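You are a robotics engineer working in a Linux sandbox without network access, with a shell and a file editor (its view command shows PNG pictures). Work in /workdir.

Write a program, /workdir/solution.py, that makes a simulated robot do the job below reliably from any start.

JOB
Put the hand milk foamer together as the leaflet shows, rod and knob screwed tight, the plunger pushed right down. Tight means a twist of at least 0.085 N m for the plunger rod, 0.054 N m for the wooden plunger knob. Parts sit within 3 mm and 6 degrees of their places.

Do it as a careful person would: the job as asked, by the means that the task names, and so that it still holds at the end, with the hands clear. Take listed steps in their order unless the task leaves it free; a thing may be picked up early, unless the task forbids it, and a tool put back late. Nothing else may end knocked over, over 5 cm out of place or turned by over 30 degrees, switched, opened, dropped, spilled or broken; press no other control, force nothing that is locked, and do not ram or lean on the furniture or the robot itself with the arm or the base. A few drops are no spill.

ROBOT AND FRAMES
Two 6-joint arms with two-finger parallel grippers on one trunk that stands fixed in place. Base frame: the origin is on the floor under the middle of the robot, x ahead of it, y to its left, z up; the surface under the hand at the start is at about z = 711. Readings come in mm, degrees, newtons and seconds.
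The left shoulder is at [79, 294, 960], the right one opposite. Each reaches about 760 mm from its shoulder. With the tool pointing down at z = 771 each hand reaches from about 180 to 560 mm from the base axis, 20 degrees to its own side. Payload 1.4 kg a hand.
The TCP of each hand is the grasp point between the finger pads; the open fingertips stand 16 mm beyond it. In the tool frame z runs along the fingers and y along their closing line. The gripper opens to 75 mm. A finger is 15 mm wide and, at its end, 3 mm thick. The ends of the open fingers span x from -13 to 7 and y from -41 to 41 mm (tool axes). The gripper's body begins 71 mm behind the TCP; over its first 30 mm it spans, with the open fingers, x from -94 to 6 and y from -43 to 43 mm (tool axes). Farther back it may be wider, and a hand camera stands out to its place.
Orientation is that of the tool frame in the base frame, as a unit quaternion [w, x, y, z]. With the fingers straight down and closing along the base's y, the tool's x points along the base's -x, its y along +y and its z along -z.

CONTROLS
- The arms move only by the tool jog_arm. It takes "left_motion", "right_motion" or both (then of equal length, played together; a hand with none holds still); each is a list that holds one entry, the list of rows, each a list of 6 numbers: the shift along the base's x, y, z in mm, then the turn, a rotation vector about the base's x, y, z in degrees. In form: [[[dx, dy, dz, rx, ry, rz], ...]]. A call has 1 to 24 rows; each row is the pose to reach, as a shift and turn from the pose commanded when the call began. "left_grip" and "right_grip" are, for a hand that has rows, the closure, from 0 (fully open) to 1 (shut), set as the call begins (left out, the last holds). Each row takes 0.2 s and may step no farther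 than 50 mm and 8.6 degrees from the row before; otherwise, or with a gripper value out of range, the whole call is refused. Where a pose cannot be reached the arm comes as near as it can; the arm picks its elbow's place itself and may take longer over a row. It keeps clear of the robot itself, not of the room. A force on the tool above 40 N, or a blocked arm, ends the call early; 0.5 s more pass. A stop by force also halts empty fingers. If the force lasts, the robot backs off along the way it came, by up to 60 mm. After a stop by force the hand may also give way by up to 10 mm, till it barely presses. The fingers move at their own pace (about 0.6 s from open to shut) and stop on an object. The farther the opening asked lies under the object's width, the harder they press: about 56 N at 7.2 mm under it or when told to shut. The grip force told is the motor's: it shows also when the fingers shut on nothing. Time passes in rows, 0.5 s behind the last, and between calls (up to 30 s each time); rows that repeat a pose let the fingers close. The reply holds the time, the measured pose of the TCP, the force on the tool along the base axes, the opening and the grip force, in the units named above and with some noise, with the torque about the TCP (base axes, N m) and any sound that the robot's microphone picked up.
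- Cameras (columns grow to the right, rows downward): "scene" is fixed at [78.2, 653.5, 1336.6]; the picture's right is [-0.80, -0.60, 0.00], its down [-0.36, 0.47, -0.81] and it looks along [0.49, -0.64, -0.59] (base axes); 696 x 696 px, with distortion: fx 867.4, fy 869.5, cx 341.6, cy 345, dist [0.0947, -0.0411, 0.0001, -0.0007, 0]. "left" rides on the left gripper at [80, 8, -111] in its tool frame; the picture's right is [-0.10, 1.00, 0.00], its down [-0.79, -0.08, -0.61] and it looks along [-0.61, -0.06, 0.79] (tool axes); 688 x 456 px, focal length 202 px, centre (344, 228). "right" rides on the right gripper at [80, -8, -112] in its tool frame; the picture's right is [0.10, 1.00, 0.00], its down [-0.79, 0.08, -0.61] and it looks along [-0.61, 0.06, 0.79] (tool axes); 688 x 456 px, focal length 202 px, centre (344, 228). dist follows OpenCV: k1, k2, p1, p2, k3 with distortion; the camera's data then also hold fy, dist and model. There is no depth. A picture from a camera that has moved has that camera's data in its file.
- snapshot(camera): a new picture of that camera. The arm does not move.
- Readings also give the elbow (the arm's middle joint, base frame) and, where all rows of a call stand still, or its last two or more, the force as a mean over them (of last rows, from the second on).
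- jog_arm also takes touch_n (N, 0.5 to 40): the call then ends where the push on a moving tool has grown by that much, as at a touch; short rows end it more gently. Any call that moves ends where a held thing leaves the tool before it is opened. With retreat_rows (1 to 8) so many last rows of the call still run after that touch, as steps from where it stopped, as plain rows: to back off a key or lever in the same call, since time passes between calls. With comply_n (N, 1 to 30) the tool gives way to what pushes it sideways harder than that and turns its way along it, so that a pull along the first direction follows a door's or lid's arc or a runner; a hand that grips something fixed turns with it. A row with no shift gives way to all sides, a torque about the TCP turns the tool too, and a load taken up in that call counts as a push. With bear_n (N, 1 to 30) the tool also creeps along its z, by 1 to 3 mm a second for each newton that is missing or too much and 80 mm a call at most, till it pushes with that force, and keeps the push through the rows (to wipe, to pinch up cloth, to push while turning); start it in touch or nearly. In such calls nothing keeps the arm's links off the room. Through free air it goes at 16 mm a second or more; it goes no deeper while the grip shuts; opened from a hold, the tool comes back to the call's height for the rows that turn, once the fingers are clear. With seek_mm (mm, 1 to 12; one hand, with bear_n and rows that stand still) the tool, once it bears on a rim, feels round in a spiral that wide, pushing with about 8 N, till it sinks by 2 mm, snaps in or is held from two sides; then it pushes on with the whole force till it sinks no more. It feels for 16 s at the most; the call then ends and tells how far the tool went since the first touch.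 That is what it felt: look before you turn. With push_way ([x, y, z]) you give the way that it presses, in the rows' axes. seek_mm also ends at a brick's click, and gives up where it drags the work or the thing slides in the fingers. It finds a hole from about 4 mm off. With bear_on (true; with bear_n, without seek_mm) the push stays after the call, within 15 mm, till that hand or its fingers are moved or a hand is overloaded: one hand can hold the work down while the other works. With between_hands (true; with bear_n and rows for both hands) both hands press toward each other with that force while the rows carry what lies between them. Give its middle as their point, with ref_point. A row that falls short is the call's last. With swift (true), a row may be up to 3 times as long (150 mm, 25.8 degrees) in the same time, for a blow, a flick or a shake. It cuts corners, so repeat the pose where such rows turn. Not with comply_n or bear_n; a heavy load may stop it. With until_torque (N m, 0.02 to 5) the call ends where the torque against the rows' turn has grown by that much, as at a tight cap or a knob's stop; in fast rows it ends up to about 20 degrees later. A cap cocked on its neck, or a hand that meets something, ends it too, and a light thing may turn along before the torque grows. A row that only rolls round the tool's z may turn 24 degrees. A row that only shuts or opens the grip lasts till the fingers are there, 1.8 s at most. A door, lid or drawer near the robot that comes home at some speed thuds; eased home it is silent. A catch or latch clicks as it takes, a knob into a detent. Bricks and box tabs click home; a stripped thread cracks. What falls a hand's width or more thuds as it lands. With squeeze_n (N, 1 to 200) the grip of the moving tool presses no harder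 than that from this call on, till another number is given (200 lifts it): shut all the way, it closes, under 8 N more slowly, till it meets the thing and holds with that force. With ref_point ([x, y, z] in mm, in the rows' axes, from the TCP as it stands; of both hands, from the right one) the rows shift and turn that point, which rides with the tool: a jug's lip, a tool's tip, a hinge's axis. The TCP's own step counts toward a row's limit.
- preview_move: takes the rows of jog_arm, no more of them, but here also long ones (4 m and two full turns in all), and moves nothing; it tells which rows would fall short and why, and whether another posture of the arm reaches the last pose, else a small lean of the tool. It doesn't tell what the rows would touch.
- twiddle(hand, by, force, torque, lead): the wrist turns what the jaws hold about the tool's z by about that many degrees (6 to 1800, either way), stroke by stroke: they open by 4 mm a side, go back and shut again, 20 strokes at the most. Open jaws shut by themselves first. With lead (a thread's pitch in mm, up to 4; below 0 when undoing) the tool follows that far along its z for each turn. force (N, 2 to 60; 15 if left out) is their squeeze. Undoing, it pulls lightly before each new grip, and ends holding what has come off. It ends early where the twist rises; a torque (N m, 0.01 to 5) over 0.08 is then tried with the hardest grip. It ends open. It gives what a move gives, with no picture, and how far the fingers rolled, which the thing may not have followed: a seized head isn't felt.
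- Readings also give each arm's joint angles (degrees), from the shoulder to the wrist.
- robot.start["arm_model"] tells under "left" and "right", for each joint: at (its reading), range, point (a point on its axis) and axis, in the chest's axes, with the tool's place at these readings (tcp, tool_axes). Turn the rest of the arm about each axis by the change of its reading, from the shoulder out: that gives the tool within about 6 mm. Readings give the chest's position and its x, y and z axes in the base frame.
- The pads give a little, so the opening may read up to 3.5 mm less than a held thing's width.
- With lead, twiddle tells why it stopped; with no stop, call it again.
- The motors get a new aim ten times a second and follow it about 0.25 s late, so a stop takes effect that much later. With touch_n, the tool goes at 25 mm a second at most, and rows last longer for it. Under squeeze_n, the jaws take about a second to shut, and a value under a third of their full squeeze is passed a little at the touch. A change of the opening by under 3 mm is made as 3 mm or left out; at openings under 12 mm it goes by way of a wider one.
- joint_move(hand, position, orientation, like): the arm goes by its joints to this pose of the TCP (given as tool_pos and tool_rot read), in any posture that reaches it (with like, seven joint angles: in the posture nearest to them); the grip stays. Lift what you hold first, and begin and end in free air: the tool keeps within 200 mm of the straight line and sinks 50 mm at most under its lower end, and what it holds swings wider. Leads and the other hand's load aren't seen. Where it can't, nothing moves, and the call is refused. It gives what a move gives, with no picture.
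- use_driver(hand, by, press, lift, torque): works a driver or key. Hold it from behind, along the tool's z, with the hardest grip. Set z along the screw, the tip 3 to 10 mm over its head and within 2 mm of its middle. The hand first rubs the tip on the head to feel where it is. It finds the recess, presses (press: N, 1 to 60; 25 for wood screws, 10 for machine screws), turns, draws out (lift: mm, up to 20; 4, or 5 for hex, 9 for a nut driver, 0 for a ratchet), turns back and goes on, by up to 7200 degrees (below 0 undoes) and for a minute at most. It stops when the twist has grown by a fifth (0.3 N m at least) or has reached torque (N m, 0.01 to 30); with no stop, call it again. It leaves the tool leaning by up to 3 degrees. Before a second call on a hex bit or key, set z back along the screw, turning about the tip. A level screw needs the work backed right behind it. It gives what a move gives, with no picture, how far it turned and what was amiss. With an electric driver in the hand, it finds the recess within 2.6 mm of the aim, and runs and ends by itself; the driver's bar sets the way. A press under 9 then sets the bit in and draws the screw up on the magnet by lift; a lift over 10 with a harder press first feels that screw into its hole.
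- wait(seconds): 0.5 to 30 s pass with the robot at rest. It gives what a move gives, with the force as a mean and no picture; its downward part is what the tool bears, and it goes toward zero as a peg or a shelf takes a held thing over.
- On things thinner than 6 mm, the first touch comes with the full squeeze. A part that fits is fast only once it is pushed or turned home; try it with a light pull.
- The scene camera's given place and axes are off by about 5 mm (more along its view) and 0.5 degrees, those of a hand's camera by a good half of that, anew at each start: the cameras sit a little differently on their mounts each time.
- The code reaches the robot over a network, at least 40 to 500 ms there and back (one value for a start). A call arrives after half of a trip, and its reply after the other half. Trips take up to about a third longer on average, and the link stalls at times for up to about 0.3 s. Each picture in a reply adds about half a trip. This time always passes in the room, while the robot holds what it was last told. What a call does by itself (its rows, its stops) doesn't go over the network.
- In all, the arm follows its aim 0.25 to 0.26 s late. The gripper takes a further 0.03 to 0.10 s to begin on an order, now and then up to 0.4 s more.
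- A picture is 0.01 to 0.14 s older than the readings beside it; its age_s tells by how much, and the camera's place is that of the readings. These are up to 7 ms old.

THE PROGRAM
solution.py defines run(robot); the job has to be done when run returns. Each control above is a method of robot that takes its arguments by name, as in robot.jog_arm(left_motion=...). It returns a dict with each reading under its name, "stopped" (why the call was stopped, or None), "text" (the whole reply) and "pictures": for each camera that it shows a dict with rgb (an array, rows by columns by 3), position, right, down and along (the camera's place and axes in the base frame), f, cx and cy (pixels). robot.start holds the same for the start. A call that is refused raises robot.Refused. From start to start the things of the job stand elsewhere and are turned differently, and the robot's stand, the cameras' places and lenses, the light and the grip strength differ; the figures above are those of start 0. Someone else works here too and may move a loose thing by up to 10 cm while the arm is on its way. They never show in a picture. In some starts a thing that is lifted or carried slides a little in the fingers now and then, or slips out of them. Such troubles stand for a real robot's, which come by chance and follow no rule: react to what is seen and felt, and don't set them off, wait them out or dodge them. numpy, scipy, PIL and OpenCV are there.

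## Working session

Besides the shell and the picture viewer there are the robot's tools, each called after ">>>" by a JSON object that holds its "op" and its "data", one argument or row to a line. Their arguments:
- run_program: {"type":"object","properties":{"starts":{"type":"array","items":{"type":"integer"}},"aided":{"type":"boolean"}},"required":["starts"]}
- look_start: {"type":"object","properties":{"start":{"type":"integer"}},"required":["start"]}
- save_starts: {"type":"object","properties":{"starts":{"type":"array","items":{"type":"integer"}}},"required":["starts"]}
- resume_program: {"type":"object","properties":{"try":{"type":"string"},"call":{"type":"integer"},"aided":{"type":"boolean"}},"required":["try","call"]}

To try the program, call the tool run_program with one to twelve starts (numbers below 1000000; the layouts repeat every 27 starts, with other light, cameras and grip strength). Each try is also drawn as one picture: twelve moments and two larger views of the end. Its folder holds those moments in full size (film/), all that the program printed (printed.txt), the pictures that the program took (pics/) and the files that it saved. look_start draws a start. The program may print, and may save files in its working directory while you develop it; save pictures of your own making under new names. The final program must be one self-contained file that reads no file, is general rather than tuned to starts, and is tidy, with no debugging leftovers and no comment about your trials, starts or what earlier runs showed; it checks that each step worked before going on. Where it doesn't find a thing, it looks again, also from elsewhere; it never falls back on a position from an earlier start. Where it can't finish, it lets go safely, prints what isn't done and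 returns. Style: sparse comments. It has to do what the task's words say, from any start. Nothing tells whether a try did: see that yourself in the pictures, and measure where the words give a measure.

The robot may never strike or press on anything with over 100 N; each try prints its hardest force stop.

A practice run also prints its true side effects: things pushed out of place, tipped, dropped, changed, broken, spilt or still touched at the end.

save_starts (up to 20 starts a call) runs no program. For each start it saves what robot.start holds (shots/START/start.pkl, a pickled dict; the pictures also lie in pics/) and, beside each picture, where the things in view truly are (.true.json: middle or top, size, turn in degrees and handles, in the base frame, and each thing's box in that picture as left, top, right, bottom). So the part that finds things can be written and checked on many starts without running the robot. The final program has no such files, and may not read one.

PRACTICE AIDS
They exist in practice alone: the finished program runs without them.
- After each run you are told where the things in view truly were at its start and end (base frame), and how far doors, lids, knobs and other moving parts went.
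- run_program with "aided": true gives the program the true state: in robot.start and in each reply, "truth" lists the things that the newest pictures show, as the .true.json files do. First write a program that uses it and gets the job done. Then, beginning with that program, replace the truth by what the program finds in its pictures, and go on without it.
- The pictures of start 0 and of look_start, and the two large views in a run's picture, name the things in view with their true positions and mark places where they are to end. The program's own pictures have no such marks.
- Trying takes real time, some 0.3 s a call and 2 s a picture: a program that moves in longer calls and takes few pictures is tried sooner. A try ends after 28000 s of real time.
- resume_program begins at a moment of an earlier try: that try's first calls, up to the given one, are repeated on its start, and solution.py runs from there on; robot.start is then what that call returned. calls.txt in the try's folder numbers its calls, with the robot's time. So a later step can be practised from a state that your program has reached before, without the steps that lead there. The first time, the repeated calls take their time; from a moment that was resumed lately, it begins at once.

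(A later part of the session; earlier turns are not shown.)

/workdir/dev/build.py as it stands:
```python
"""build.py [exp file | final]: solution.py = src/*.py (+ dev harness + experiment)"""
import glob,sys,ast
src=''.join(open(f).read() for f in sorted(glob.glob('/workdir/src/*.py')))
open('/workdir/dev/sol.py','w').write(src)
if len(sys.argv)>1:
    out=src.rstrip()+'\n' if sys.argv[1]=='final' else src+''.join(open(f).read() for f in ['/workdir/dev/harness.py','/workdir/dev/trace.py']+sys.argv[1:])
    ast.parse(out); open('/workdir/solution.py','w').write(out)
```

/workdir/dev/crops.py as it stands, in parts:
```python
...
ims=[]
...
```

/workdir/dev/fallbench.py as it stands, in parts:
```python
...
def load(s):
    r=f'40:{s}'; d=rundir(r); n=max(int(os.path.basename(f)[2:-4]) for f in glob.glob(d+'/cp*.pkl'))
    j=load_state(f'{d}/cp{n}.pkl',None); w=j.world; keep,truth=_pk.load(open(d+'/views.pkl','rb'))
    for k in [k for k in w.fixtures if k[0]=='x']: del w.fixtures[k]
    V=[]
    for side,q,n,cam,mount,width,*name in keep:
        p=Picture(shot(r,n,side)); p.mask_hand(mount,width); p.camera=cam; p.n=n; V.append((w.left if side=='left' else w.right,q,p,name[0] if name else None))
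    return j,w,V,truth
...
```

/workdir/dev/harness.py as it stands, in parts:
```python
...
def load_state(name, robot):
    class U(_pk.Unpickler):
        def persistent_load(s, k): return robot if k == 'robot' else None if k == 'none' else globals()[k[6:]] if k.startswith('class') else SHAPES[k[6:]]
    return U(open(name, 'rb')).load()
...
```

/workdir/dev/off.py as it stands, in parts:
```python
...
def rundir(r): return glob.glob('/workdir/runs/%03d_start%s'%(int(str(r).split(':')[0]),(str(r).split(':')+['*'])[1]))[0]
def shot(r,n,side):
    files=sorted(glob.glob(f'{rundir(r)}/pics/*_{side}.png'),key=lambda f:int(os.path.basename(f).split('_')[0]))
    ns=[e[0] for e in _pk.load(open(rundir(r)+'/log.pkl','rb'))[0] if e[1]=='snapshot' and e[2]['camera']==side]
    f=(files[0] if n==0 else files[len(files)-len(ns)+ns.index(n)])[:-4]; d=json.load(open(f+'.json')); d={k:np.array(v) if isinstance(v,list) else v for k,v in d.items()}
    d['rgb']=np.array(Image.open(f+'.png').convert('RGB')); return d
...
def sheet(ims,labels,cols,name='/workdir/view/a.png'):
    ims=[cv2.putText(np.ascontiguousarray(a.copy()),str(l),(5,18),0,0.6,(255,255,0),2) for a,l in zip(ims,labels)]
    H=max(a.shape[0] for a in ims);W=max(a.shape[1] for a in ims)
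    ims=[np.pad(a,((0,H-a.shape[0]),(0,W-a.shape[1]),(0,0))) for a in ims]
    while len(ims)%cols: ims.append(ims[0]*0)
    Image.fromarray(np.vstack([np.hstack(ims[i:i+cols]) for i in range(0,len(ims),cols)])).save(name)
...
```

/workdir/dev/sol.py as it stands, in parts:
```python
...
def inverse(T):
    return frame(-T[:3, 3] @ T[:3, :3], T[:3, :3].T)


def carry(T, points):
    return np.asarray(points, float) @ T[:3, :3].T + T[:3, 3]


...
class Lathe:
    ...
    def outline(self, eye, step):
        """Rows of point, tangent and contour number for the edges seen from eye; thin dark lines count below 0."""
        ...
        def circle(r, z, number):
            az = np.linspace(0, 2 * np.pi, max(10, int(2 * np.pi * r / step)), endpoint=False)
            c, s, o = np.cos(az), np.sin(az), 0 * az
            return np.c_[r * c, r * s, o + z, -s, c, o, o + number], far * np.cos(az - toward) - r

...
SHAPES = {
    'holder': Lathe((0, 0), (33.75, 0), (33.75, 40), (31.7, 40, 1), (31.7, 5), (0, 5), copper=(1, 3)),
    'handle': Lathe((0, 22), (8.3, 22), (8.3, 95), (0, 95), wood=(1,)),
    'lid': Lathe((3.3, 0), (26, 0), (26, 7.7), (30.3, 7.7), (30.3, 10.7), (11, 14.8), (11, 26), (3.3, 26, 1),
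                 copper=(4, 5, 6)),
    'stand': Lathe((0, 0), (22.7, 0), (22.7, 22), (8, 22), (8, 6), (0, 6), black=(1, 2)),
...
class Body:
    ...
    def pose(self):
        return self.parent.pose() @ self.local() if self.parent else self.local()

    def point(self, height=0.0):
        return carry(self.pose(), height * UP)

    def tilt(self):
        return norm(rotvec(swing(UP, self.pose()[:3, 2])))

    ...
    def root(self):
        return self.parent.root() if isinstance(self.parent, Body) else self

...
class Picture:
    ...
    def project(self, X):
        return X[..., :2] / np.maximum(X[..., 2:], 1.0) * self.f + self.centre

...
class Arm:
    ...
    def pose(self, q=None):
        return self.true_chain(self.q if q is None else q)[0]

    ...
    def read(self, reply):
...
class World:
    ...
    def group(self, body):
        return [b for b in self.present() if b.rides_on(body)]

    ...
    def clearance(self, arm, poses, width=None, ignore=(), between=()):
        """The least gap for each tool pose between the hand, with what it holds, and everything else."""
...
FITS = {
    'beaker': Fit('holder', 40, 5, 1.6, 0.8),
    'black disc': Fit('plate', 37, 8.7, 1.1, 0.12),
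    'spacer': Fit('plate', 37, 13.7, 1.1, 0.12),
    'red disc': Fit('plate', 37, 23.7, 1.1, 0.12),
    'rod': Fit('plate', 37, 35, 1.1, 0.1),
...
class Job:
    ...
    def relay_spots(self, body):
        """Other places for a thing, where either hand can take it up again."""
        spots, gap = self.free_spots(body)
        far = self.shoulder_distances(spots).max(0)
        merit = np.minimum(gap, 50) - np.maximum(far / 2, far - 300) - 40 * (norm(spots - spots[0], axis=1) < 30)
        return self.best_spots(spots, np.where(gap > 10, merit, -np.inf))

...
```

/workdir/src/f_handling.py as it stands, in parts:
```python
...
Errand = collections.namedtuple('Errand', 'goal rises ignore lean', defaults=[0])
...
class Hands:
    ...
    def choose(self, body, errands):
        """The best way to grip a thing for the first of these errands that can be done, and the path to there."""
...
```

```bash
cd /workdir; head -30 /tmp/top.txt; for s in 216 219; do echo "#### $s"; sed -n '/setting out the foot plate/,$p' runs/049_start$s/trace.txt | grep -v " w[0-9]" | cut -c1-170 | head -70; done
```

```text
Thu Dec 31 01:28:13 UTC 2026

  PID USER      PR  NI    VIRT    RES    SHR S  %CPU  %MEM     TIME+ COMMAND
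16217 agent     20   0    8488   5600   3336 R   4.9   0.1   0:00.01 top
    1 root      10 -10   78604  24020  10128 S   0.0   0.6   8:59.81 process_a+
    2 root      20   0       0      0      0 S   0.0   0.0   0:00.02 kthreadd
    3 root      20   0       0      0      0 S   0.0   0.0   0:00.00 pool_work+
    4 root       0 -20       0      0      0 I   0.0   0.0   0:00.00 kworker/R+
    5 root       0 -20       0      0      0 I   0.0   0.0   0:00.00 kworker/R+
    6 root       0 -20       0      0      0 I   0.0   0.0   0:00.00 kworker/R+
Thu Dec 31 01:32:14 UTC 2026

  PID USER      PR  NI    VIRT    RES    SHR S  %CPU  %MEM     TIME+ COMMAND
16157 agent     20   0  438460 126428  37308 R  99.0   3.1   0:51.74 python3.13
  427 root      20   0   39392  24364   5104 S   4.9   0.6  13:02.93 python3.13
    1 root      10 -10   79452  24948  10128 S   0.0   0.6   9:03.38 process_a+
    2 root      20   0       0      0      0 S   0.0   0.0   0:00.02 kthreadd
    3 root      20   0       0      0      0 S   0.0   0.0   0:00.00 pool_work+
    4 root       0 -20       0      0      0 I   0.0   0.0   0:00.00 kworker/R+
    5 root       0 -20       0      0      0 I   0.0   0.0   0:00.00 kworker/R+
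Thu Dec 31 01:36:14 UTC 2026

  PID USER      PR  NI    VIRT    RES    SHR S  %CPU  %MEM     TIME+ COMMAND
16160 agent     20   0  490520 178808  37432 R  97.3   4.4   1:25.52 python3.13
16164 agent     20   0  546956 234344  37380 R   9.7   5.7   1:23.54 python3.13
16161 agent     20   0   19568  15940   8788 S   4.9   0.4   0:01.82 python3.13
    1 root      10 -10   79092  24604  10128 S   0.0   0.6   9:07.04 process_a+
    2 root      20   0       0      0      0 S   0.0   0.0   0:00.02 kthreadd
    3 root      20   0       0      0      0 S   0.0   0.0   0:00.00 pool_work+
    4 root       0 -20       0      0      0 I   0.0   0.0   0:00.00 kworker/R+
#### 216
== cp 70 3 setting out the foot plate t=173.9
== cp 70 4 the black disc on the stud t=173.9
[80] took black disc bla l0 w 51.0 tilt0 m98 s47 
[83] brought (417,275,766) tilt1 m90 s50 
[99] fitted black disc (0.0,-0.0,8.6)  m96 
== cp 99 5 the spacer on the stud t=240.6
[109] took spacer spa l0 w 17.0 tilt1 m82 s17 
[112] brought (417,277,766) tilt1 m97 s35 
[127] fitted spacer (0.1,0.0,13.9)  m98 
== cp 127 6 the red disc on the stud t=298.6
[139] took red disc red l15 w 51.0 tilt0 m98 s43 
[142] brought (414,276,767) tilt0 m97 s60 
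[155] fitted red disc (-0.1,0.0,23.3)  m92 
== cp 155 7 the rod on the stud t=359.8
[167] took rod rod l45 w 5.0 tilt1 m81 s47 
[170] brought (409,277,779) tilt1 m86 s54 
[191]  COMPARE stay 0.15 risen 0.64 
[197] fitted rod (-0.0,0.0,34.8)  m88 
== cp 197 8 screwing the rod tight t=445.8
[197] sweep rod (210, 'left', '0')
[210]  stroke rod 7 209 tw0.03 z34.4 m85 s30 rel0 
[220]  stroke rod 7 209 tw0.00 z34.1 m84 s36 rel0 
[230]  stroke rod 7 209 tw0.04 z33.4 m86 s33 rel0 
[240]  stroke rod 7 209 tw0.05 z32.9 m91 s36 rel0 
[250]  stroke rod 7 209 tw0.05 z32.2 m76 s31 rel0 
[260]  stroke rod 7 209 tw0.05 z31.6 m85 s38 rel0 
[270]  stroke rod 7 209 tw0.04 z31.0 m79 s35 rel0 
[280]  stroke rod 7 209 tw0.01 z30.8 m78 s38 rel0 
[290]  stroke rod 7 209 tw0.05 z30.3 m78 s34 rel0 
[300]  stroke rod 7 209 tw0.03 z29.6 m82 s30 rel0 
[310]  stroke rod 7 209 tw0.11 z29.0 m80 s37 rel0 
[318] JUMP plate (-3,2,0) 0° s38 now (412,284,711) t0 
[318]  stroke rod 7 109 tw0.02 z28.5 m84 s38 rel0 
[318] sweep rod (110, 'left', '20')
[330]  stroke rod 28.0 68 tw0.15 z28.9 m88 s14 rel0 
[340] JUMP plate (-5,-10,0) 0° s42 now (404,272,711) t0 
[340]  stroke rod 28.0 67 tw0.15 z29.0 m95 s42 rel0 
== cp 340 9 the plunger in the beaker t=731.9
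  [341] heard: thud, thud
[344] LOCATE plate False 1 (404,271,711) t0 s0 m7 
Setback: the plate is not where it was
[358] LOCATE plate False 6 (404,271,711) t0 s0 m7 
[374] LOCATE plate False 12 (404,271,711) t0 s0 m- 
Setback: the plate cannot be seen on the table
[388] LOCATE plate False 6 (404,271,711) t0 s0 m- 
[404] LOCATE plate False 12 (404,271,711) t0 s0 m- 
Setback: the plate cannot be seen on the table
[418] LOCATE plate False 6 (404,271,711) t0 s0 m- 
[434] LOCATE plate False 12 (404,271,711) t0 s0 m- 
Setback: the plate cannot be seen on the table
[448] LOCATE plate False 6 (404,271,711) t0 s0 m- 
[464] LOCATE plate False 12 (404,271,711) t0 s0 m- 
Setback: the plate cannot be seen on the table
== cp 464 end t=1281.5
FAILED the plunger in the beaker: the plate cannot be seen on the table 
#### 219
== cp 54 3 setting out the foot plate t=121.6
== cp 54 4 the black disc on the stud t=121.6
[58] JUMP black disc (1,4,0) 0° s50 now (432,85,733) t0 
[72] took black disc bla r45 w 50.8 tilt0 m91 s47 
[74] brought (417,201,766) tilt0 m97 s49 
[89] fitted black disc (0.0,-0.0,8.5)  m100 
== cp 89 5 the spacer on the stud t=180.2
[105] took spacer spa l30 w 16.8 tilt0 m100 s52 
[107] brought (416,203,766) tilt0 m100 s48 
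[123] fitted spacer (-0.0,0.0,13.4)  m84 
== cp 123 6 the red disc on the stud t=235.1
[132] took red disc red l30 w 50.5 tilt0 m97 s51 
[134] brought (411,202,765) tilt0 m100 s57 
[151] fitted red disc (-0.1,-0.1,23.6)  m97 
== cp 151 7 the rod on the stud t=280.0
[161] took rod rod l30 w 4.8 tilt1 m86 s50 
[163] brought (408,203,782) tilt1 m77 s42 
[179]  COMPARE stay 0.14 risen 0.61 
[185] fitted rod (-0.1,0.0,34.6)  m74 
== cp 185 8 screwing the rod tight t=331.5
[185] sweep rod (210, 'left', '0')
[198]  stroke rod 7 209 tw-0.02 z34.3 m92 s34 rel0 
[208]  stroke rod 7 209 tw0.02 z33.9 m78 s31 rel0 
[218]  stroke rod 7 210 tw0.03 z33.3 m80 s21 rel0 
[228]  stroke rod 7 209 tw0.03 z32.9 m78 s28 rel0 
[238]  stroke rod 7 210 tw0.02 z32.3 m87 s33 rel0 
[248]  stroke rod 7 210 tw0.04 z31.7 m82 s32 rel0 
[258]  stroke rod 7 209 tw0.03 z31.0 m76 s30 rel0 
[268]  stroke rod 7 209 tw0.05 z30.7 m80 s29 rel0 
[278]  stroke rod 7 209 tw0.05 z30.3 m78 s35 rel0 
[288]  stroke rod 7 209 tw0.01 z29.6 m83 s32 rel0 
[298]  stroke rod 7 209 tw0.00 z28.7 m87 s31 rel0 
[306]  stroke rod 7 109 tw0.08 z28.4 m78 s38 rel0 
[306] sweep rod (50, 'left', '20')
[318]  stroke rod 28.0 47 tw0.19 z28.8 m90 s17 rel0 
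[328] JUMP plate (-4,-5,0) 0° s43 now (399,199,711) t0 
Setback: the plate has crept to the edge of the table
[338] JUMP plate (4,-1,-5) 6° s48 now (401,197,725) t6 
[338] took plate rod l0 w 4.8 tilt7 m68 s48 
[340] brought (413,370,705) tilt3 m54 s30 
  [352] heard: thud, thud
[354] LOCATE plate False 1 (408,364,711) t0 s1 m22 
Setback: the plate is not where it was
[368] LOCATE plate False 6 (408,364,711) t0 s1 m22 
[383] LOCATE plate False 12 (408,364,711) t0 s1 m- 
Setback: the plate cannot be seen on the table
[397] LOCATE plate False 6 (408,364,711) t0 s1 m- 
[412] LOCATE plate False 12 (408,364,711) t0 s1 m- 
Setback: the plate cannot be seen on the table
[426] LOCATE plate False 6 (408,364,711) t0 s1 m- 
[441] LOCATE plate False 12 (408,364,711) t0 s1 m- 
Setback: the plate cannot be seen on the table
[455] LOCATE plate False 6 (408,364,711) t0 s1 m- 
[470] LOCATE plate False 12 (408,364,711) t0 s1 m- 
Setback: the plate cannot be seen on the table
== cp 470 end t=1090.9
FAILED screwing the rod tight: the plate cannot be seen on the table 
```

```bash
cd /workdir; for s in 217 218 220 221 222 223 242; do echo "#### $s"; grep -E "Setback|STOP|LOCATE|INSPECT|== cp|\] [a-z]* *sound|out of reach" runs/049_start$s/trace.txt | cut -c1-130 | awk '/== cp/{printf "%s:%s ", $4,$3; next} {print ""; printf "%s", $0}'; echo; done
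```

```text
#### 217
0:0 1:15 
Setback: the holder is not where it was2:47 3:114 
  [127] STOP stopped in row 5 (right hand): the held thing left the tool; the commanded pose is now the measured one
Setback: the right hand was stopped on its way
Setback: the plate slipped out of the fingers
[145] LOCATE plate True 6 (478,15,711) t0 s42 m85 
[145] INSPECT plate (478,16,711) (0.00,-0.00,1.00) 4:167 5:263 6:296 7:326 
Setback: the rod does not go on the plate8:418 9:1101 10:1142 11:1206 
Setback: the knob stands aside12:1257 end:1393 
#### 218
0:0 1:15 2:50 
[78] LOCATE beaker True 1 (462,-16,711) t0 s0 m5 
Setback: the beaker is not where it was3:108 4:108 5:140 6:208 7:246 8:293 9:448 10:503 11:550 12:605 end:741 
#### 220
0:0 1:15 2:45 3:118 4:142 5:173 6:241 7:308 8:374 9:527 10:569 11:606 12:638 end:774 
#### 221
0:0 1:15 2:45 3:113 4:113 5:149 6:183 7:212 8:251 9:394 10:438 
[442] LOCATE lid True 1 (476,147,711) t0 s0 m0 
Setback: the lid is not where it was11:488 12:538 end:684 
#### 222
0:0 1:16 2:51 3:95 4:95 5:128 6:233 7:263 8:315 9:478 10:524 
  [537] STOP stopped in row 12 (left hand): the held thing left the tool; the commanded pose is now the measured one
Setback: the left hand was stopped on its way
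Setback: the lid slipped out of the fingers
[553] LOCATE lid True 6 (552,186,711) t0 s46 m73 
[553] INSPECT lid (552,186,711) (0.00,-0.00,1.00) 11:598 12:633 end:786 
#### 223
0:0 1:16 
Setback: the holder is still too far away2:81 3:152 4:152 5:197 6:226 7:266 8:302 9:465 10:532 11:594 12:647 end:783 
#### 242
0:0 1:15 
Setback: the holder is still too far away2:73 3:132 4:152 5:189 6:240 7:281 8:316 9:589 10:628 11:693 12:728 end:881 
```

```bash
cd /workdir; head -4 runs/049_start216/trace.txt; head -4 runs/049_start219/trace.txt; cat dev/crops.py; cat > /tmp/v.py <<'E'
exec(open('/workdir/dev/off.py').read().split("if __name__")[0])
r=sys.argv[1]; log,L=_pk.load(open(rundir(r)+'/log.pkl','rb')); lo,hi=int(sys.argv[2]),int(sys.argv[3]); ims=[];N=[]
for l in L:
    if lo<=l['n']<=hi and l['n'] not in N:
        p=Picture(shot(r,l['n'],l['side'])); im=np.clip((170*((p.rgb+4.)/np.percentile(p.rgb[::4,::4],85))**.7),0,255).astype(np.uint8)
        ims.append(cv2.resize(im[30:400,130:560],None,fx=1,fy=1)[::-1,::-1]); N.append(l['n'])
        print(l['n'],{k:(v[:3,3].round(),round(tilt(v))) for k,v in l['poses'].items() if k in('plate','rod')},l['held'])
sheet(ims,N,3)
for n,name,kw,rep in log:
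    if lo<=n<=hi and name!='snapshot':
        side='left' if 'left_motion' in kw else 'right'
        print(n,side,len(kw[side+'_motion'][0]),np.round(kw[side+'_motion'][0][-1]),{k:v for k,v in kw.items() if 'motion' not in k},rep[side+'_tool_pos'],rep[side+'_gripper_width'],rep[side+'_wrist_force'])
E
python3 /tmp/v.py 49:216 318 344
```

```text
== cp 0 0 finding the parts t=0
[15] survey err ? ? ? ? ? ? ? ? ? ? ? bounds (381,638,344)
== cp 15 1 setting out the holder t=40.1
[25] took holder han l30 w 17.0 tilt1 m84 s40 
== cp 0 0 finding the parts t=0
[16] survey err ? ? ? ? ? ? ? ? ? ? ? bounds (384,638,397)
== cp 16 1 setting out the holder t=37.9
== cp 16 2 the beaker in the holder t=37.9
"""crops.py run_dir lo hi step x0 y0 x1 y1 zoom: crops of the hand pictures by call number"""
import glob,os,sys,cv2,numpy as np
d=sys.argv[1]; sel=eval(sys.argv[2]); x0,y0,x1,y1=map(int,sys.argv[3:7]); k=float(sys.argv[7])
fs=[f for f in sorted(glob.glob(f'/workdir/runs/{d}/pics/*.png'),key=lambda f:int(os.path.basename(f).split('_')[0])) if not os.path.basename(f).startswith('000')]
sn=[int(l.split()[0]) for l in open(f'/workdir/runs/{d}/calls.txt') if 'snapshot' in l]
ims=[]
for f,n in zip(fs,sn):
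    if n in sel:
        im=cv2.imread(f)[y0:y1,x0:x1][::-1,::-1]; im=np.clip(im*(200/np.percentile(im,90)),0,255).astype(np.uint8)
        im=cv2.resize(im,None,fx=k,fy=k,interpolation=cv2.INTER_CUBIC); cv2.putText(im,str(n),(2,14),0,.5,(0,255,255),1); ims.append(im)
c=max(1,1500//ims[0].shape[1]); ims+=[ims[0]*0]*(-len(ims)%c)
cv2.imwrite('/workdir/view/a.png',np.vstack([np.hstack(ims[i:i+c]) for i in range(0,len(ims),c)])); print(len(ims))
318 {'rod': (array([412., 285., 740.]), 0), 'plate': (array([412., 285., 711.]), 0)} []
320 {'rod': (array([412., 285., 739.]), 0), 'plate': (array([412., 285., 711.]), 0)} []
330 {'rod': (array([408., 281., 740.]), 0), 'plate': (array([409., 282., 711.]), 0)} []
340 {'rod': (array([404., 271., 740.]), 0), 'plate': (array([404., 271., 711.]), 0)} []
343 {'rod': (array([404., 271., 740.]), 0), 'plate': (array([404., 271., 711.]), 0)} []
344 {'rod': (array([404., 271., 740.]), 0), 'plate': (array([404., 271., 711.]), 0)} []
319 left 14 [ -6.  15. -52. -18.  -4.   0.] {'left_grip': 0.52} [418.0, 298.5, 795.4] 35.8 [0.7, 0.8, -0.7]
321 left 8 [ -0.   1. -17.   0.  -0.  -0.] {} [417.0, 300.6, 777.8] 35.8 [0.5, -0.9, -0.3]
322 left 1 [0. 0. 0. 0. 0. 0.] {'squeeze_n': 200, 'left_grip': 1.0} [416.7, 300.2, 777.8] 12.5 [-0.9, 0.2, 0.1]
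323 left 8 [-58.  25. -63.  13.  13.  -0.] {} [414.4, 303.0, 770.9] 12.5 [1.1, -0.7, 23.5]
324 left 6 [ 30.   5.  -8.  -1.  -3. -25.] {'swift': False} [418.4, 300.8, 767.1] 12.5 [-0.9, -0.2, 22.8]
325 left 6 [ 29.  -3.  -7.  -1.  -3. -24.] {'swift': False} [420.2, 296.6, 763.6] 12.2 [-0.2, 0.1, 23.7]
326 left 6 [ 21. -11.  -7.  -1.  -2. -23.] {'swift': False} [416.9, 290.4, 760.8] 12.5 [1.1, -1.4, 26.0]
327 left 8 [-21. -25.  69.  -9.   7.   4.] {} [414.4, 289.8, 766.7] 12.5 [-1.5, 0.1, 4.1]
328 left 1 [0. 0. 0. 0. 0. 0.] {'left_grip': 0.52} [417.6, 290.1, 765.5] 36.5 [0.0, -0.2, 0.6]
329 left 11 [ 2.  9. 15. -5.  1. 67.] {'swift': True} [420.0, 299.0, 772.8] 36.5 [0.4, -0.3, -1.0]
331 left 6 [-7. -4.  3.  1.  1. -0.] {} [412.8, 296.3, 778.0] 36.5 [0.5, 0.6, -0.8]
332 left 1 [-0.  0.  0.  0.  0.  0.] {'squeeze_n': 200, 'left_grip': 1.0} [412.8, 296.5, 778.1] 12.2 [0.2, 0.4, 0.4]
333 left 8 [-57.  27. -64.  12.  13.  -1.] {} [409.6, 300.6, 770.7] 12.2 [1.6, 0.7, 22.2]
334 left 6 [ 31.   5.  -9.  -1.  -3. -25.] {'swift': False} [414.1, 296.9, 767.1] 12.5 [-0.6, 0.3, 23.9]
335 left 6 [ 29.  -3.  -7.  -1.  -3. -24.] {'swift': False} [413.9, 288.7, 763.7] 12.5 [0.0, -0.9, 23.6]
336 left 6 [ 22. -12.  -7.  -1.  -2. -23.] {'swift': False} [410.8, 281.7, 760.9] 12.5 [-0.7, -1.7, 25.1]
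337 left 8 [-26. -29.  69. -10.   8.   5.] {} [408.1, 280.1, 767.1] 12.5 [1.5, 0.6, 2.5]
338 left 1 [-0.  0.  0.  0.  0.  0.] {'left_grip': 0.52} [410.8, 281.1, 765.4] 36.5 [-1.0, 0.3, 0.2]
339 left 11 [ 8.  8. 15. -5.  2. 66.] {'swift': True} [417.9, 289.6, 772.6] 36.5 [1.8, -0.1, -0.6]
341 left 24 [-15. -18. 134.  53. -42. -94.] {'left_grip': 0.624} [399.2, 272.7, 910.0] 28.5 [-1.1, 0.1, 0.0]
342 left 5 [-2.  1.  1. -0.  0. -0.] {'left_grip': 0.624} [399.3, 273.1, 910.3] 28.5 [-1.0, 0.5, 0.0]
```

View /workdir/view/a.png

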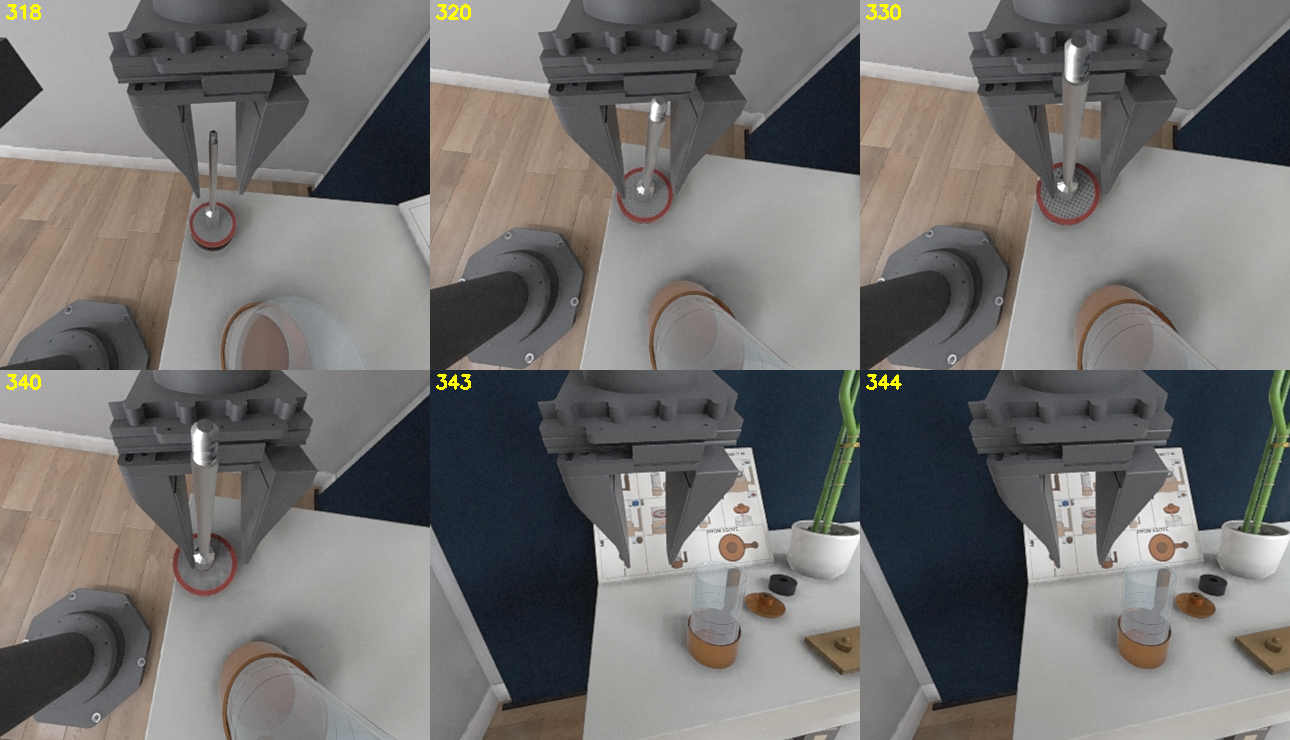

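```bash
cd /workdir; cat > /tmp/a216.py <<'E'
exec(open('/workdir/dev/off.py').read().split("if __name__")[0])
class R: n=0
j=load_state('/workdir/runs/049_start216/cp340.pkl',R()); w=j.world; H=j.hands; b=w['plate']; arm=w.left
fit=FITS['plate']; t=w['beaker']; mates=[x for x in w.group(t.root()) if x.name!='handle']
way,path=H.choose(b,[Errand(t.point(fit.mouth),(fit.seat-fit.mouth,18),mates)]+j.relay_spots(b))
print(way.pitch,way.arm.side,w['rod'].point(),w['rod'].point(133))
qs=[arm.q]+path
for a,c in zip(qs,qs[1:]):
  for q in np.linspace(a,c,3)[:2]:
    T=arm.pose(q); print(q.round(),T[:3,3].round(),'%.0f'%(180-tilt(T)),w.clearance(arm,[T],28.2).round(1),carry(inverse(T),w['rod'].point(20)).round(1),carry(inverse(T),w['rod'].point(133)).round(1))
log,L=_pk.load(open('/workdir/runs/049_start216/log.pkl','rb'))
for n,name,kw,rep in log:
    if n==341: print(np.round(kw['left_motion'][0]))
E
python3 /tmp/a216.py;  python3 /tmp/v.py 49:219 318 354
```

```text
30 left [404.07 270.6  740.07] [403.88 270.77 873.07]
[-16.  35. 120.  21.  65.  89.] [414. 278. 765.] 22 [-3.6] [ 2.6 10.9  6.5] [ 45.1   8.8 -98.2]
[-16.  34. 120.  22.  65.  89.] [414. 278. 771.] 22 [-3.6] [ 0.4 11.1 12.1] [ 42.8   9.  -92.6]
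[-16.  33. 120.  23.  65.  89.] [414. 278. 777.] 22 [-3.6] [-1.9 11.1 17.7] [ 40.5   9.1 -87.1]
[-16.  32. 120.  24.  65.  89.] [414. 278. 783.] 22 [-1.1] [-4.2 11.3 23.2] [ 38.3   9.2 -81.5]
[-16.  31. 120.  26.  65.  89.] [414. 278. 789.] 22 [0.3] [-6.4 11.4 28.8] [ 36.    9.3 -75.9]
[-20.  25. 129.  23.  65.  86.] [372. 283. 790.] 22 [9.6] [  6.2 -27.9  35.3] [ 48.6 -30.  -69.4]
[-23.  20. 139.  20.  65.  82.] [329. 283. 789.] 22 [48.] [ 14.9 -69.5  39.1] [ 57.3 -71.5 -65.7]
[-19.  13. 139.  21.  68.  69.] [329. 277. 807.] 19 [39.6] [-16.8 -65.4  57.5] [ 14.1 -85.3 -49.3]
[-15.   7. 139.  22.  71.  55.] [329. 273. 825.] 18 [45.2] [-38.5 -48.8  77.8] [-24.7 -80.6 -29.7]
[-11.   1. 139.  22.  74.  42.] [328. 271. 842.] 19 [44.2] [-45.5 -27.5  98.3] [-52.2 -62.8  -8.9]
[ -7.  -6. 139.  23.  78.  28.] [328. 272. 860.] 21 [46.4] [-37.7  -7.3 119.3] [-64.9 -38.2  14. ]
[ -2. -12. 140.  24.  82.  14.] [328. 274. 880.] 25 [47.2] [-19.6   2.6 140.4] [-64.  -15.6  38.1]
[  2. -19. 140.  25.  86.   1.] [329. 277. 902.] 30 [48.9] [  5.7   0.  160.7] [-50.7   0.1  62.7]
[  2. -10. 133.  24.  86.   1.] [363. 274. 905.] 30 [34.9] [ 37.   -0.2 145.8] [-19.3  -0.   47.8]
[  2.  -2. 127.  22.  86.   1.] [399. 271. 902.] 30 [17.2] [ 66.4   0.  125.8] [10.1  0.1 27.8]
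[  2.  -2. 127.  22.  86.   1.] [399. 271. 902.] 30 [17.2] [ 66.4   0.  125.8] [10.1  0.1 27.8]
[[  1.   0.  14.   0.  -0.  -0.]
 [  1.  -0.  26.   0.  -0.  -0.]
 [-21.   6.  24.   1.  -1.  -0.]
 [-41.   8.  23.   1.  -1.  -0.]
 [-63.   9.  22.   1.  -1.  -0.]
 [-84.   8.  21.   1.  -1.  -0.]
 [-88.   1.  29.   4.  -3.  -7.]
 [-88.  -2.  36.   7.  -7. -13.]
 [-88.  -5.  44.  10. -11. -20.]
 [-88.  -8.  51.  13. -14. -26.]
 [-89. -10.  58.  16. -17. -33.]
 [-89. -12.  65.  20. -20. -39.]
 [-90. -13.  71.  23. -23. -46.]
 [-90. -14.  78.  27. -26. -52.]
 [-90. -14.  86.  30. -29. -58.]
 [-90. -15.  93.  34. -32. -64.]
 [-91. -14. 101.  37. -34. -71.]
 [-91. -14. 109.  41. -36. -77.]
 [-91. -13. 117.  45. -38. -83.]
 [-91. -13. 126.  49. -40. -89.]
 [-91. -12. 135.  53. -42. -95.]
 [-62. -14. 137.  53. -42. -94.]
 [-39. -16. 137.  53. -42. -94.]
 [-15. -18. 134.  53. -42. -94.]]
318 {'rod': (array([403., 203., 740.]), 0), 'plate': (array([403., 204., 711.]), 0)} []
328 {'rod': (array([399., 198., 740.]), 0), 'plate': (array([399., 198., 711.]), 0)} []
331 {'rod': (array([399., 198., 740.]), 0), 'plate': (array([399., 198., 711.]), 0)} []
333 {'rod': (array([399., 198., 740.]), 0), 'plate': (array([399., 198., 711.]), 0)} []
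335 {'rod': (array([399., 198., 740.]), 0), 'plate': (array([399., 198., 711.]), 0)} []
338 {'rod': (array([406., 194., 756.]), 7), 'plate': (array([409., 193., 727.]), 7)} ['rod', 'red disc', 'black disc', 'spacer', 'plate']
340 {'rod': (array([413., 368., 734.]), 3), 'plate': (array([413., 370., 705.]), 3)} ['rod', 'red disc', 'black disc', 'spacer', 'plate']
342 {'rod': (array([412., 365., 743.]), 1), 'plate': (array([412., 365., 714.]), 0)} ['rod', 'red disc', 'black disc', 'spacer', 'plate']
349 {'rod': (array([412., 365., 742.]), 0), 'plate': (array([412., 365., 713.]), 0)} ['rod', 'red disc', 'black disc', 'spacer', 'plate']
353 {'rod': (array([408., 364., 740.]), 0), 'plate': (array([408., 364., 711.]), 0)} []
354 {'rod': (array([408., 364., 740.]), 0), 'plate': (array([408., 364., 711.]), 0)} []
319 left 6 [-6. -2.  3.  1.  1.  0.] {} [403.4, 210.5, 773.5] 36.5 [0.0, -0.3, -0.9]
320 left 1 [0. 0. 0. 0. 0. 0.] {'squeeze_n': 200, 'left_grip': 1.0} [402.0, 210.5, 773.7] 12.5 [-0.8, -0.2, -0.6]
321 left 8 [-53.  40. -64.  15.  10.  -1.] {} [398.7, 214.5, 768.1] 12.5 [0.4, -0.4, 24.6]
322 left 5 [ 26.  -1.  -7.  -3.  -1. -20.] {'swift': False} [402.6, 212.7, 765.7] 12.2 [0.0, 0.2, 25.0]
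323 left 4 [ 20.  -4.  -4.  -2.  -1. -16.] {'swift': False} [402.6, 209.5, 765.1] 12.2 [0.2, 0.9, 25.2]
324 left 4 [ 17.  -7.  -4.  -2.  -1. -15.] {'swift': False} [401.5, 206.2, 764.5] 12.5 [-1.7, 1.7, 25.1]
325 left 8 [-12. -31.  70. -11.   6.   5.] {} [400.8, 205.4, 769.6] 12.5 [2.4, 0.1, 3.3]
326 left 1 [ 0. -0.  0.  0.  0.  0.] {'left_grip': 0.52} [402.2, 205.1, 768.0] 36.5 [0.8, 0.6, -0.1]
327 left 8 [ 3.  1.  6. -1.  1. 47.] {'swift': True} [403.6, 207.2, 767.8] 36.5 [2.1, 0.7, -1.1]
329 left 24 [  -9.   -6.  135.   16.  -22. -105.] {'left_grip': 0.624} [395.1, 201.6, 907.7] 28.5 [-2.1, 1.0, -0.6]
330 left 6 [ 1.  0. -7. -0. -1.  0.] {'left_grip': 0.624} [396.0, 201.5, 900.4] 28.5 [-0.2, -0.3, 0.1]
332 left 7 [ -1.  -2. -29.   0.   0.  -0.] {} [394.4, 199.4, 870.0] 28.5 [-0.8, -0.1, 0.8]
334 left 7 [  0.  -0. -16.   0.  -0.   0.] {} [396.0, 199.7, 854.8] 28.5 [1.7, -0.3, 0.7]
336 left 1 [ 0. -0. -0.  0.  0.  0.] {'squeeze_n': 45, 'left_grip': 1.0} [395.3, 199.4, 854.2] 4.8 [0.7, 0.4, 1.6]
337 left 9 [ 0.  0. 27. -0. -0.  0.] {} [393.8, 200.3, 873.1] 4.8 [-0.3, -1.3, -0.6]
339 left 24 [ 19. 167.  -3.   6.   3. -53.] {} [414.3, 364.1, 875.4] 4.8 [0.2, 0.3, -0.8]
341 left 8 [-0.  3. 13. -4. -1.  0.] {} [412.0, 369.0, 884.6] 4.8 [-1.1, 0.1, -1.3]
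343 left 7 [ 0.  1. -2.  0. -0. -0.] {} [414.1, 369.2, 883.9] 4.8 [2.0, 0.5, -1.1]
344 left 7 [-2.  0.  0. -0.  0. -0.] {} [412.0, 368.8, 884.0] 4.8 [0.2, 0.5, -1.4]
345 left 7 [-1. -0. -0. -0. -0. -1.] {} [410.8, 368.6, 884.6] 4.8 [0.9, -0.5, -1.5]
346 left 7 [ 1. -0. -0. -0. -0. -1.] {} [411.3, 368.9, 882.7] 4.8 [2.3, -0.6, -0.9]
347 left 7 [-2.  1.  0.  0.  0. -1.] {} [409.8, 368.8, 882.3] 4.8 [0.5, -1.0, -1.0]
348 left 7 [ 1. -0. -0.  0. -0. -2.] {} [410.2, 369.3, 883.7] 4.8 [0.7, 1.3, -2.7]
350 left 7 [-2. -0. -8. -0.  1.  1.] {} [408.3, 369.1, 878.1] 4.8 [-0.8, 0.0, -0.9]
351 left 1 [0. 0. 0. 0. 0. 0.] {'squeeze_n': 200, 'left_grip': 0.704} [408.6, 368.8, 878.1] 21.8 [-1.2, -0.2, 0.2]
352 left 9 [-2. -1. 46. -0.  0. -0.] {} [406.5, 368.2, 922.3] 21.8 [0.6, 0.5, -0.7]
```

View /workdir/view/a.png

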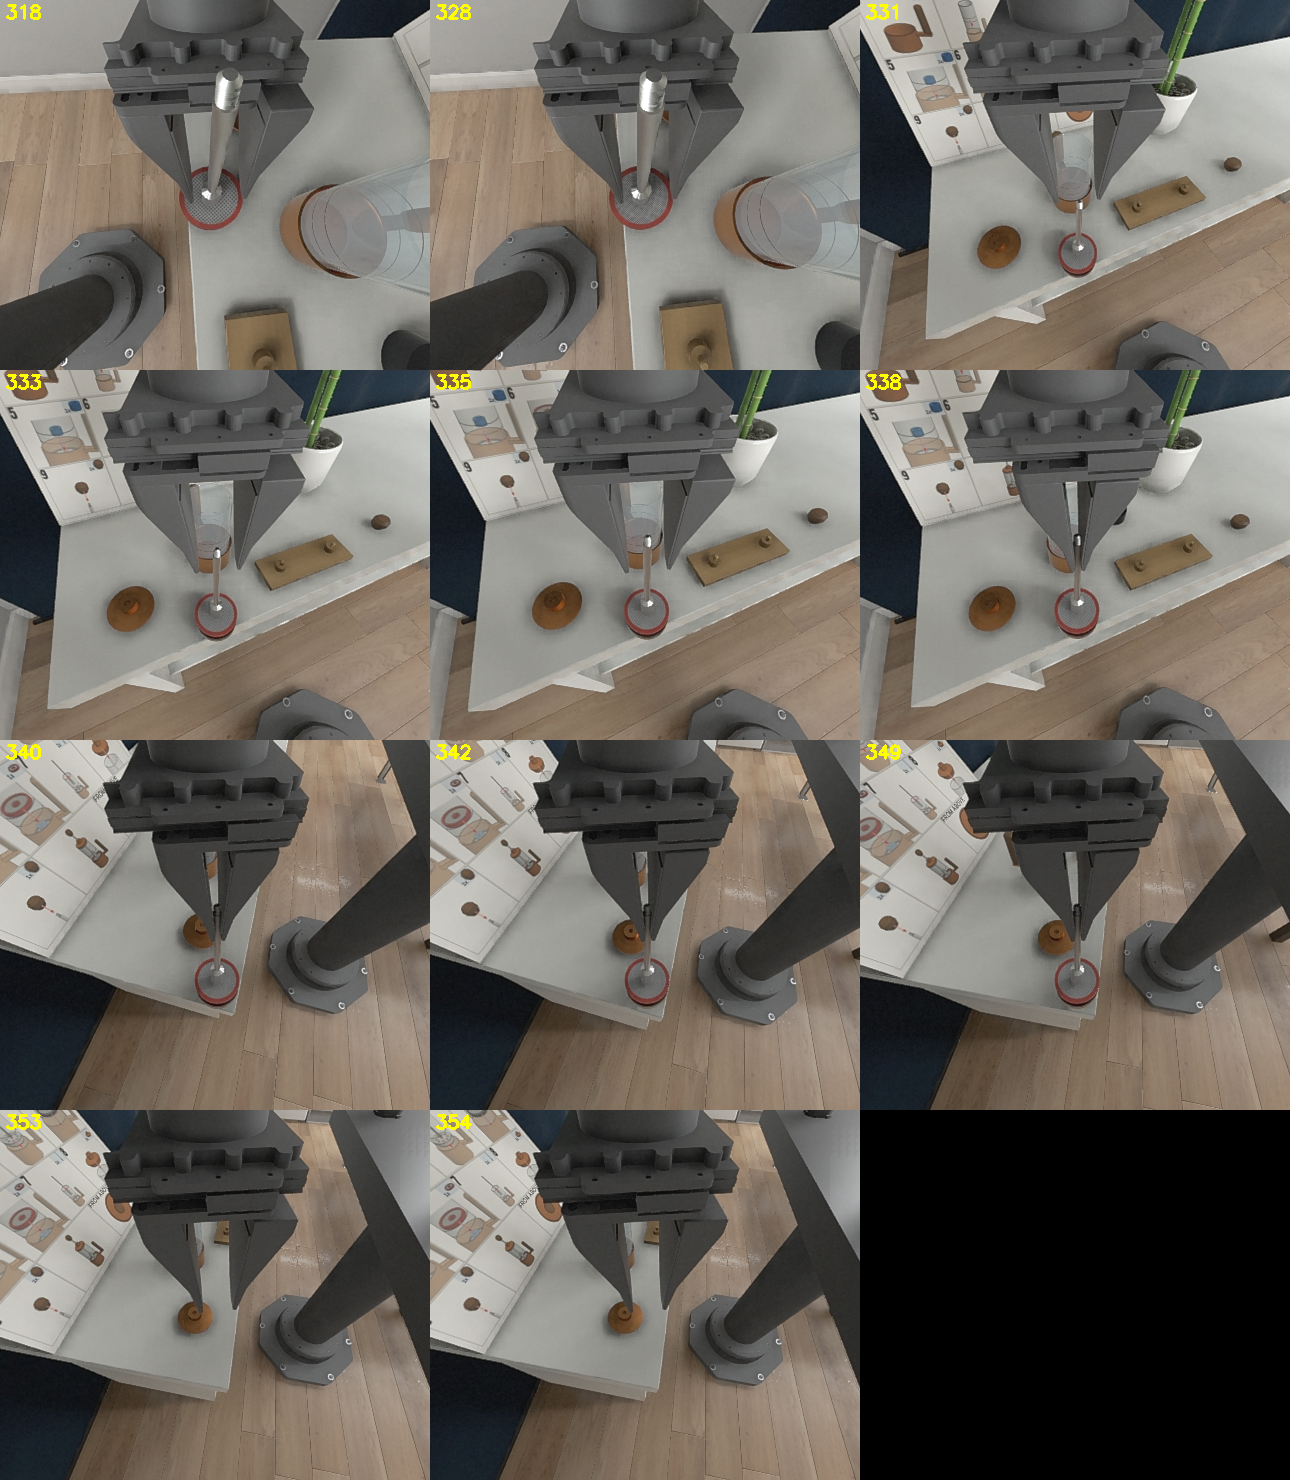

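```bash
cd /workdir; cat > /tmp/a219.py <<'E'
exec(open('/workdir/dev/off.py').read().split("if __name__")[0])
r='49:219'; log,L=_pk.load(open(rundir(r)+'/log.pkl','rb')); ims=[];N=[]
for l in L:
    if l['n'] in (335,338,340,342,349):
        p=Picture(shot(r,l['n'],l['side'])); k=4; x0,y0=300,110
        im=np.clip((170*((p.rgb+4.)/np.percentile(p.rgb[::4,::4],85))**.7),0,255).astype(np.uint8)
        M=np.array([[k,0,-k*x0+(k-1)/2],[0,k,-k*y0+(k-1)/2]],float); im=cv2.warpAffine(im,M,(90*k,150*k),flags=cv2.INTER_CUBIC); im0=im.copy()
        for name in ('rod','red disc','black disc','plate'):
            T=inverse(l['cam'])@l['poses'][name]; rows=SHAPES[name].outline(inverse(T)[:3,3],2.)
            for u in p.project(carry(T,rows[:,:3])): cv2.circle(im,tuple(int(v) for v in (M@[*u,1])*16),12,(0,255,0),-1,cv2.LINE_AA,4)
        tool=l['cam']@inverse(l['mount']); X=inverse(tool)@l['poses']['plate']
        print(l['n'],X[:3,3].round(1),X[:3,2].round(3),tool[:3,3].round(),{k:round(v,2) for k,v in l['seen'].items()},l['score'])
        ims+=[np.vstack([im0[::-1,::-1],im[::-1,::-1]])]; N.append(l['n'])
sheet(ims,N,5)
E
python3 /tmp/a219.py
```

```text
335 [ -0.7   0.5 145. ] [-0.   -0.01 -1.  ] [398. 198. 856.] {'holder': np.float64(0.76), 'handle': np.float64(0.92), 'lid': np.float64(0.96), 'rod': np.float64(0.65), 'red disc': np.float64(0.95), 'knob': np.float64(1.0), 'plate': np.float64(0.67), 'beaker': np.float64(0.64)} {'plate': np.float64(0.3066597491125893)}
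338 [-14.8  -1.5 147. ] [ 0.12  0.01 -0.99] [396. 199. 874.] {'lid': np.float64(0.92), 'rod': np.float64(0.72), 'red disc': np.float64(0.18), 'knob': np.float64(1.0), 'plate': np.float64(0.68)} {'plate': np.float64(0.4776303211567481)}
340 [-11.   -0.5 172.8] [ 0.06  0.   -1.  ] [416. 361. 878.] {'lid': np.float64(1.0), 'rod': np.float64(0.74), 'red disc': np.float64(0.41), 'plate': np.float64(0.54)} {'plate': np.float64(0.2953740785395884)}
342 [-11.   -0.5 172.8] [ 0.06  0.   -1.  ] [414. 366. 887.] {'lid': np.float64(1.0), 'rod': np.float64(0.63), 'red disc': np.float64(0.38), 'plate': np.float64(0.48)} {}
349 [-10.9  -0.6 172.8] [ 0.06  0.   -1.  ] [411. 366. 886.] {'lid': np.float64(0.96), 'rod': np.float64(0.71), 'red disc': np.float64(0.4), 'plate': np.float64(0.5)} {}
```

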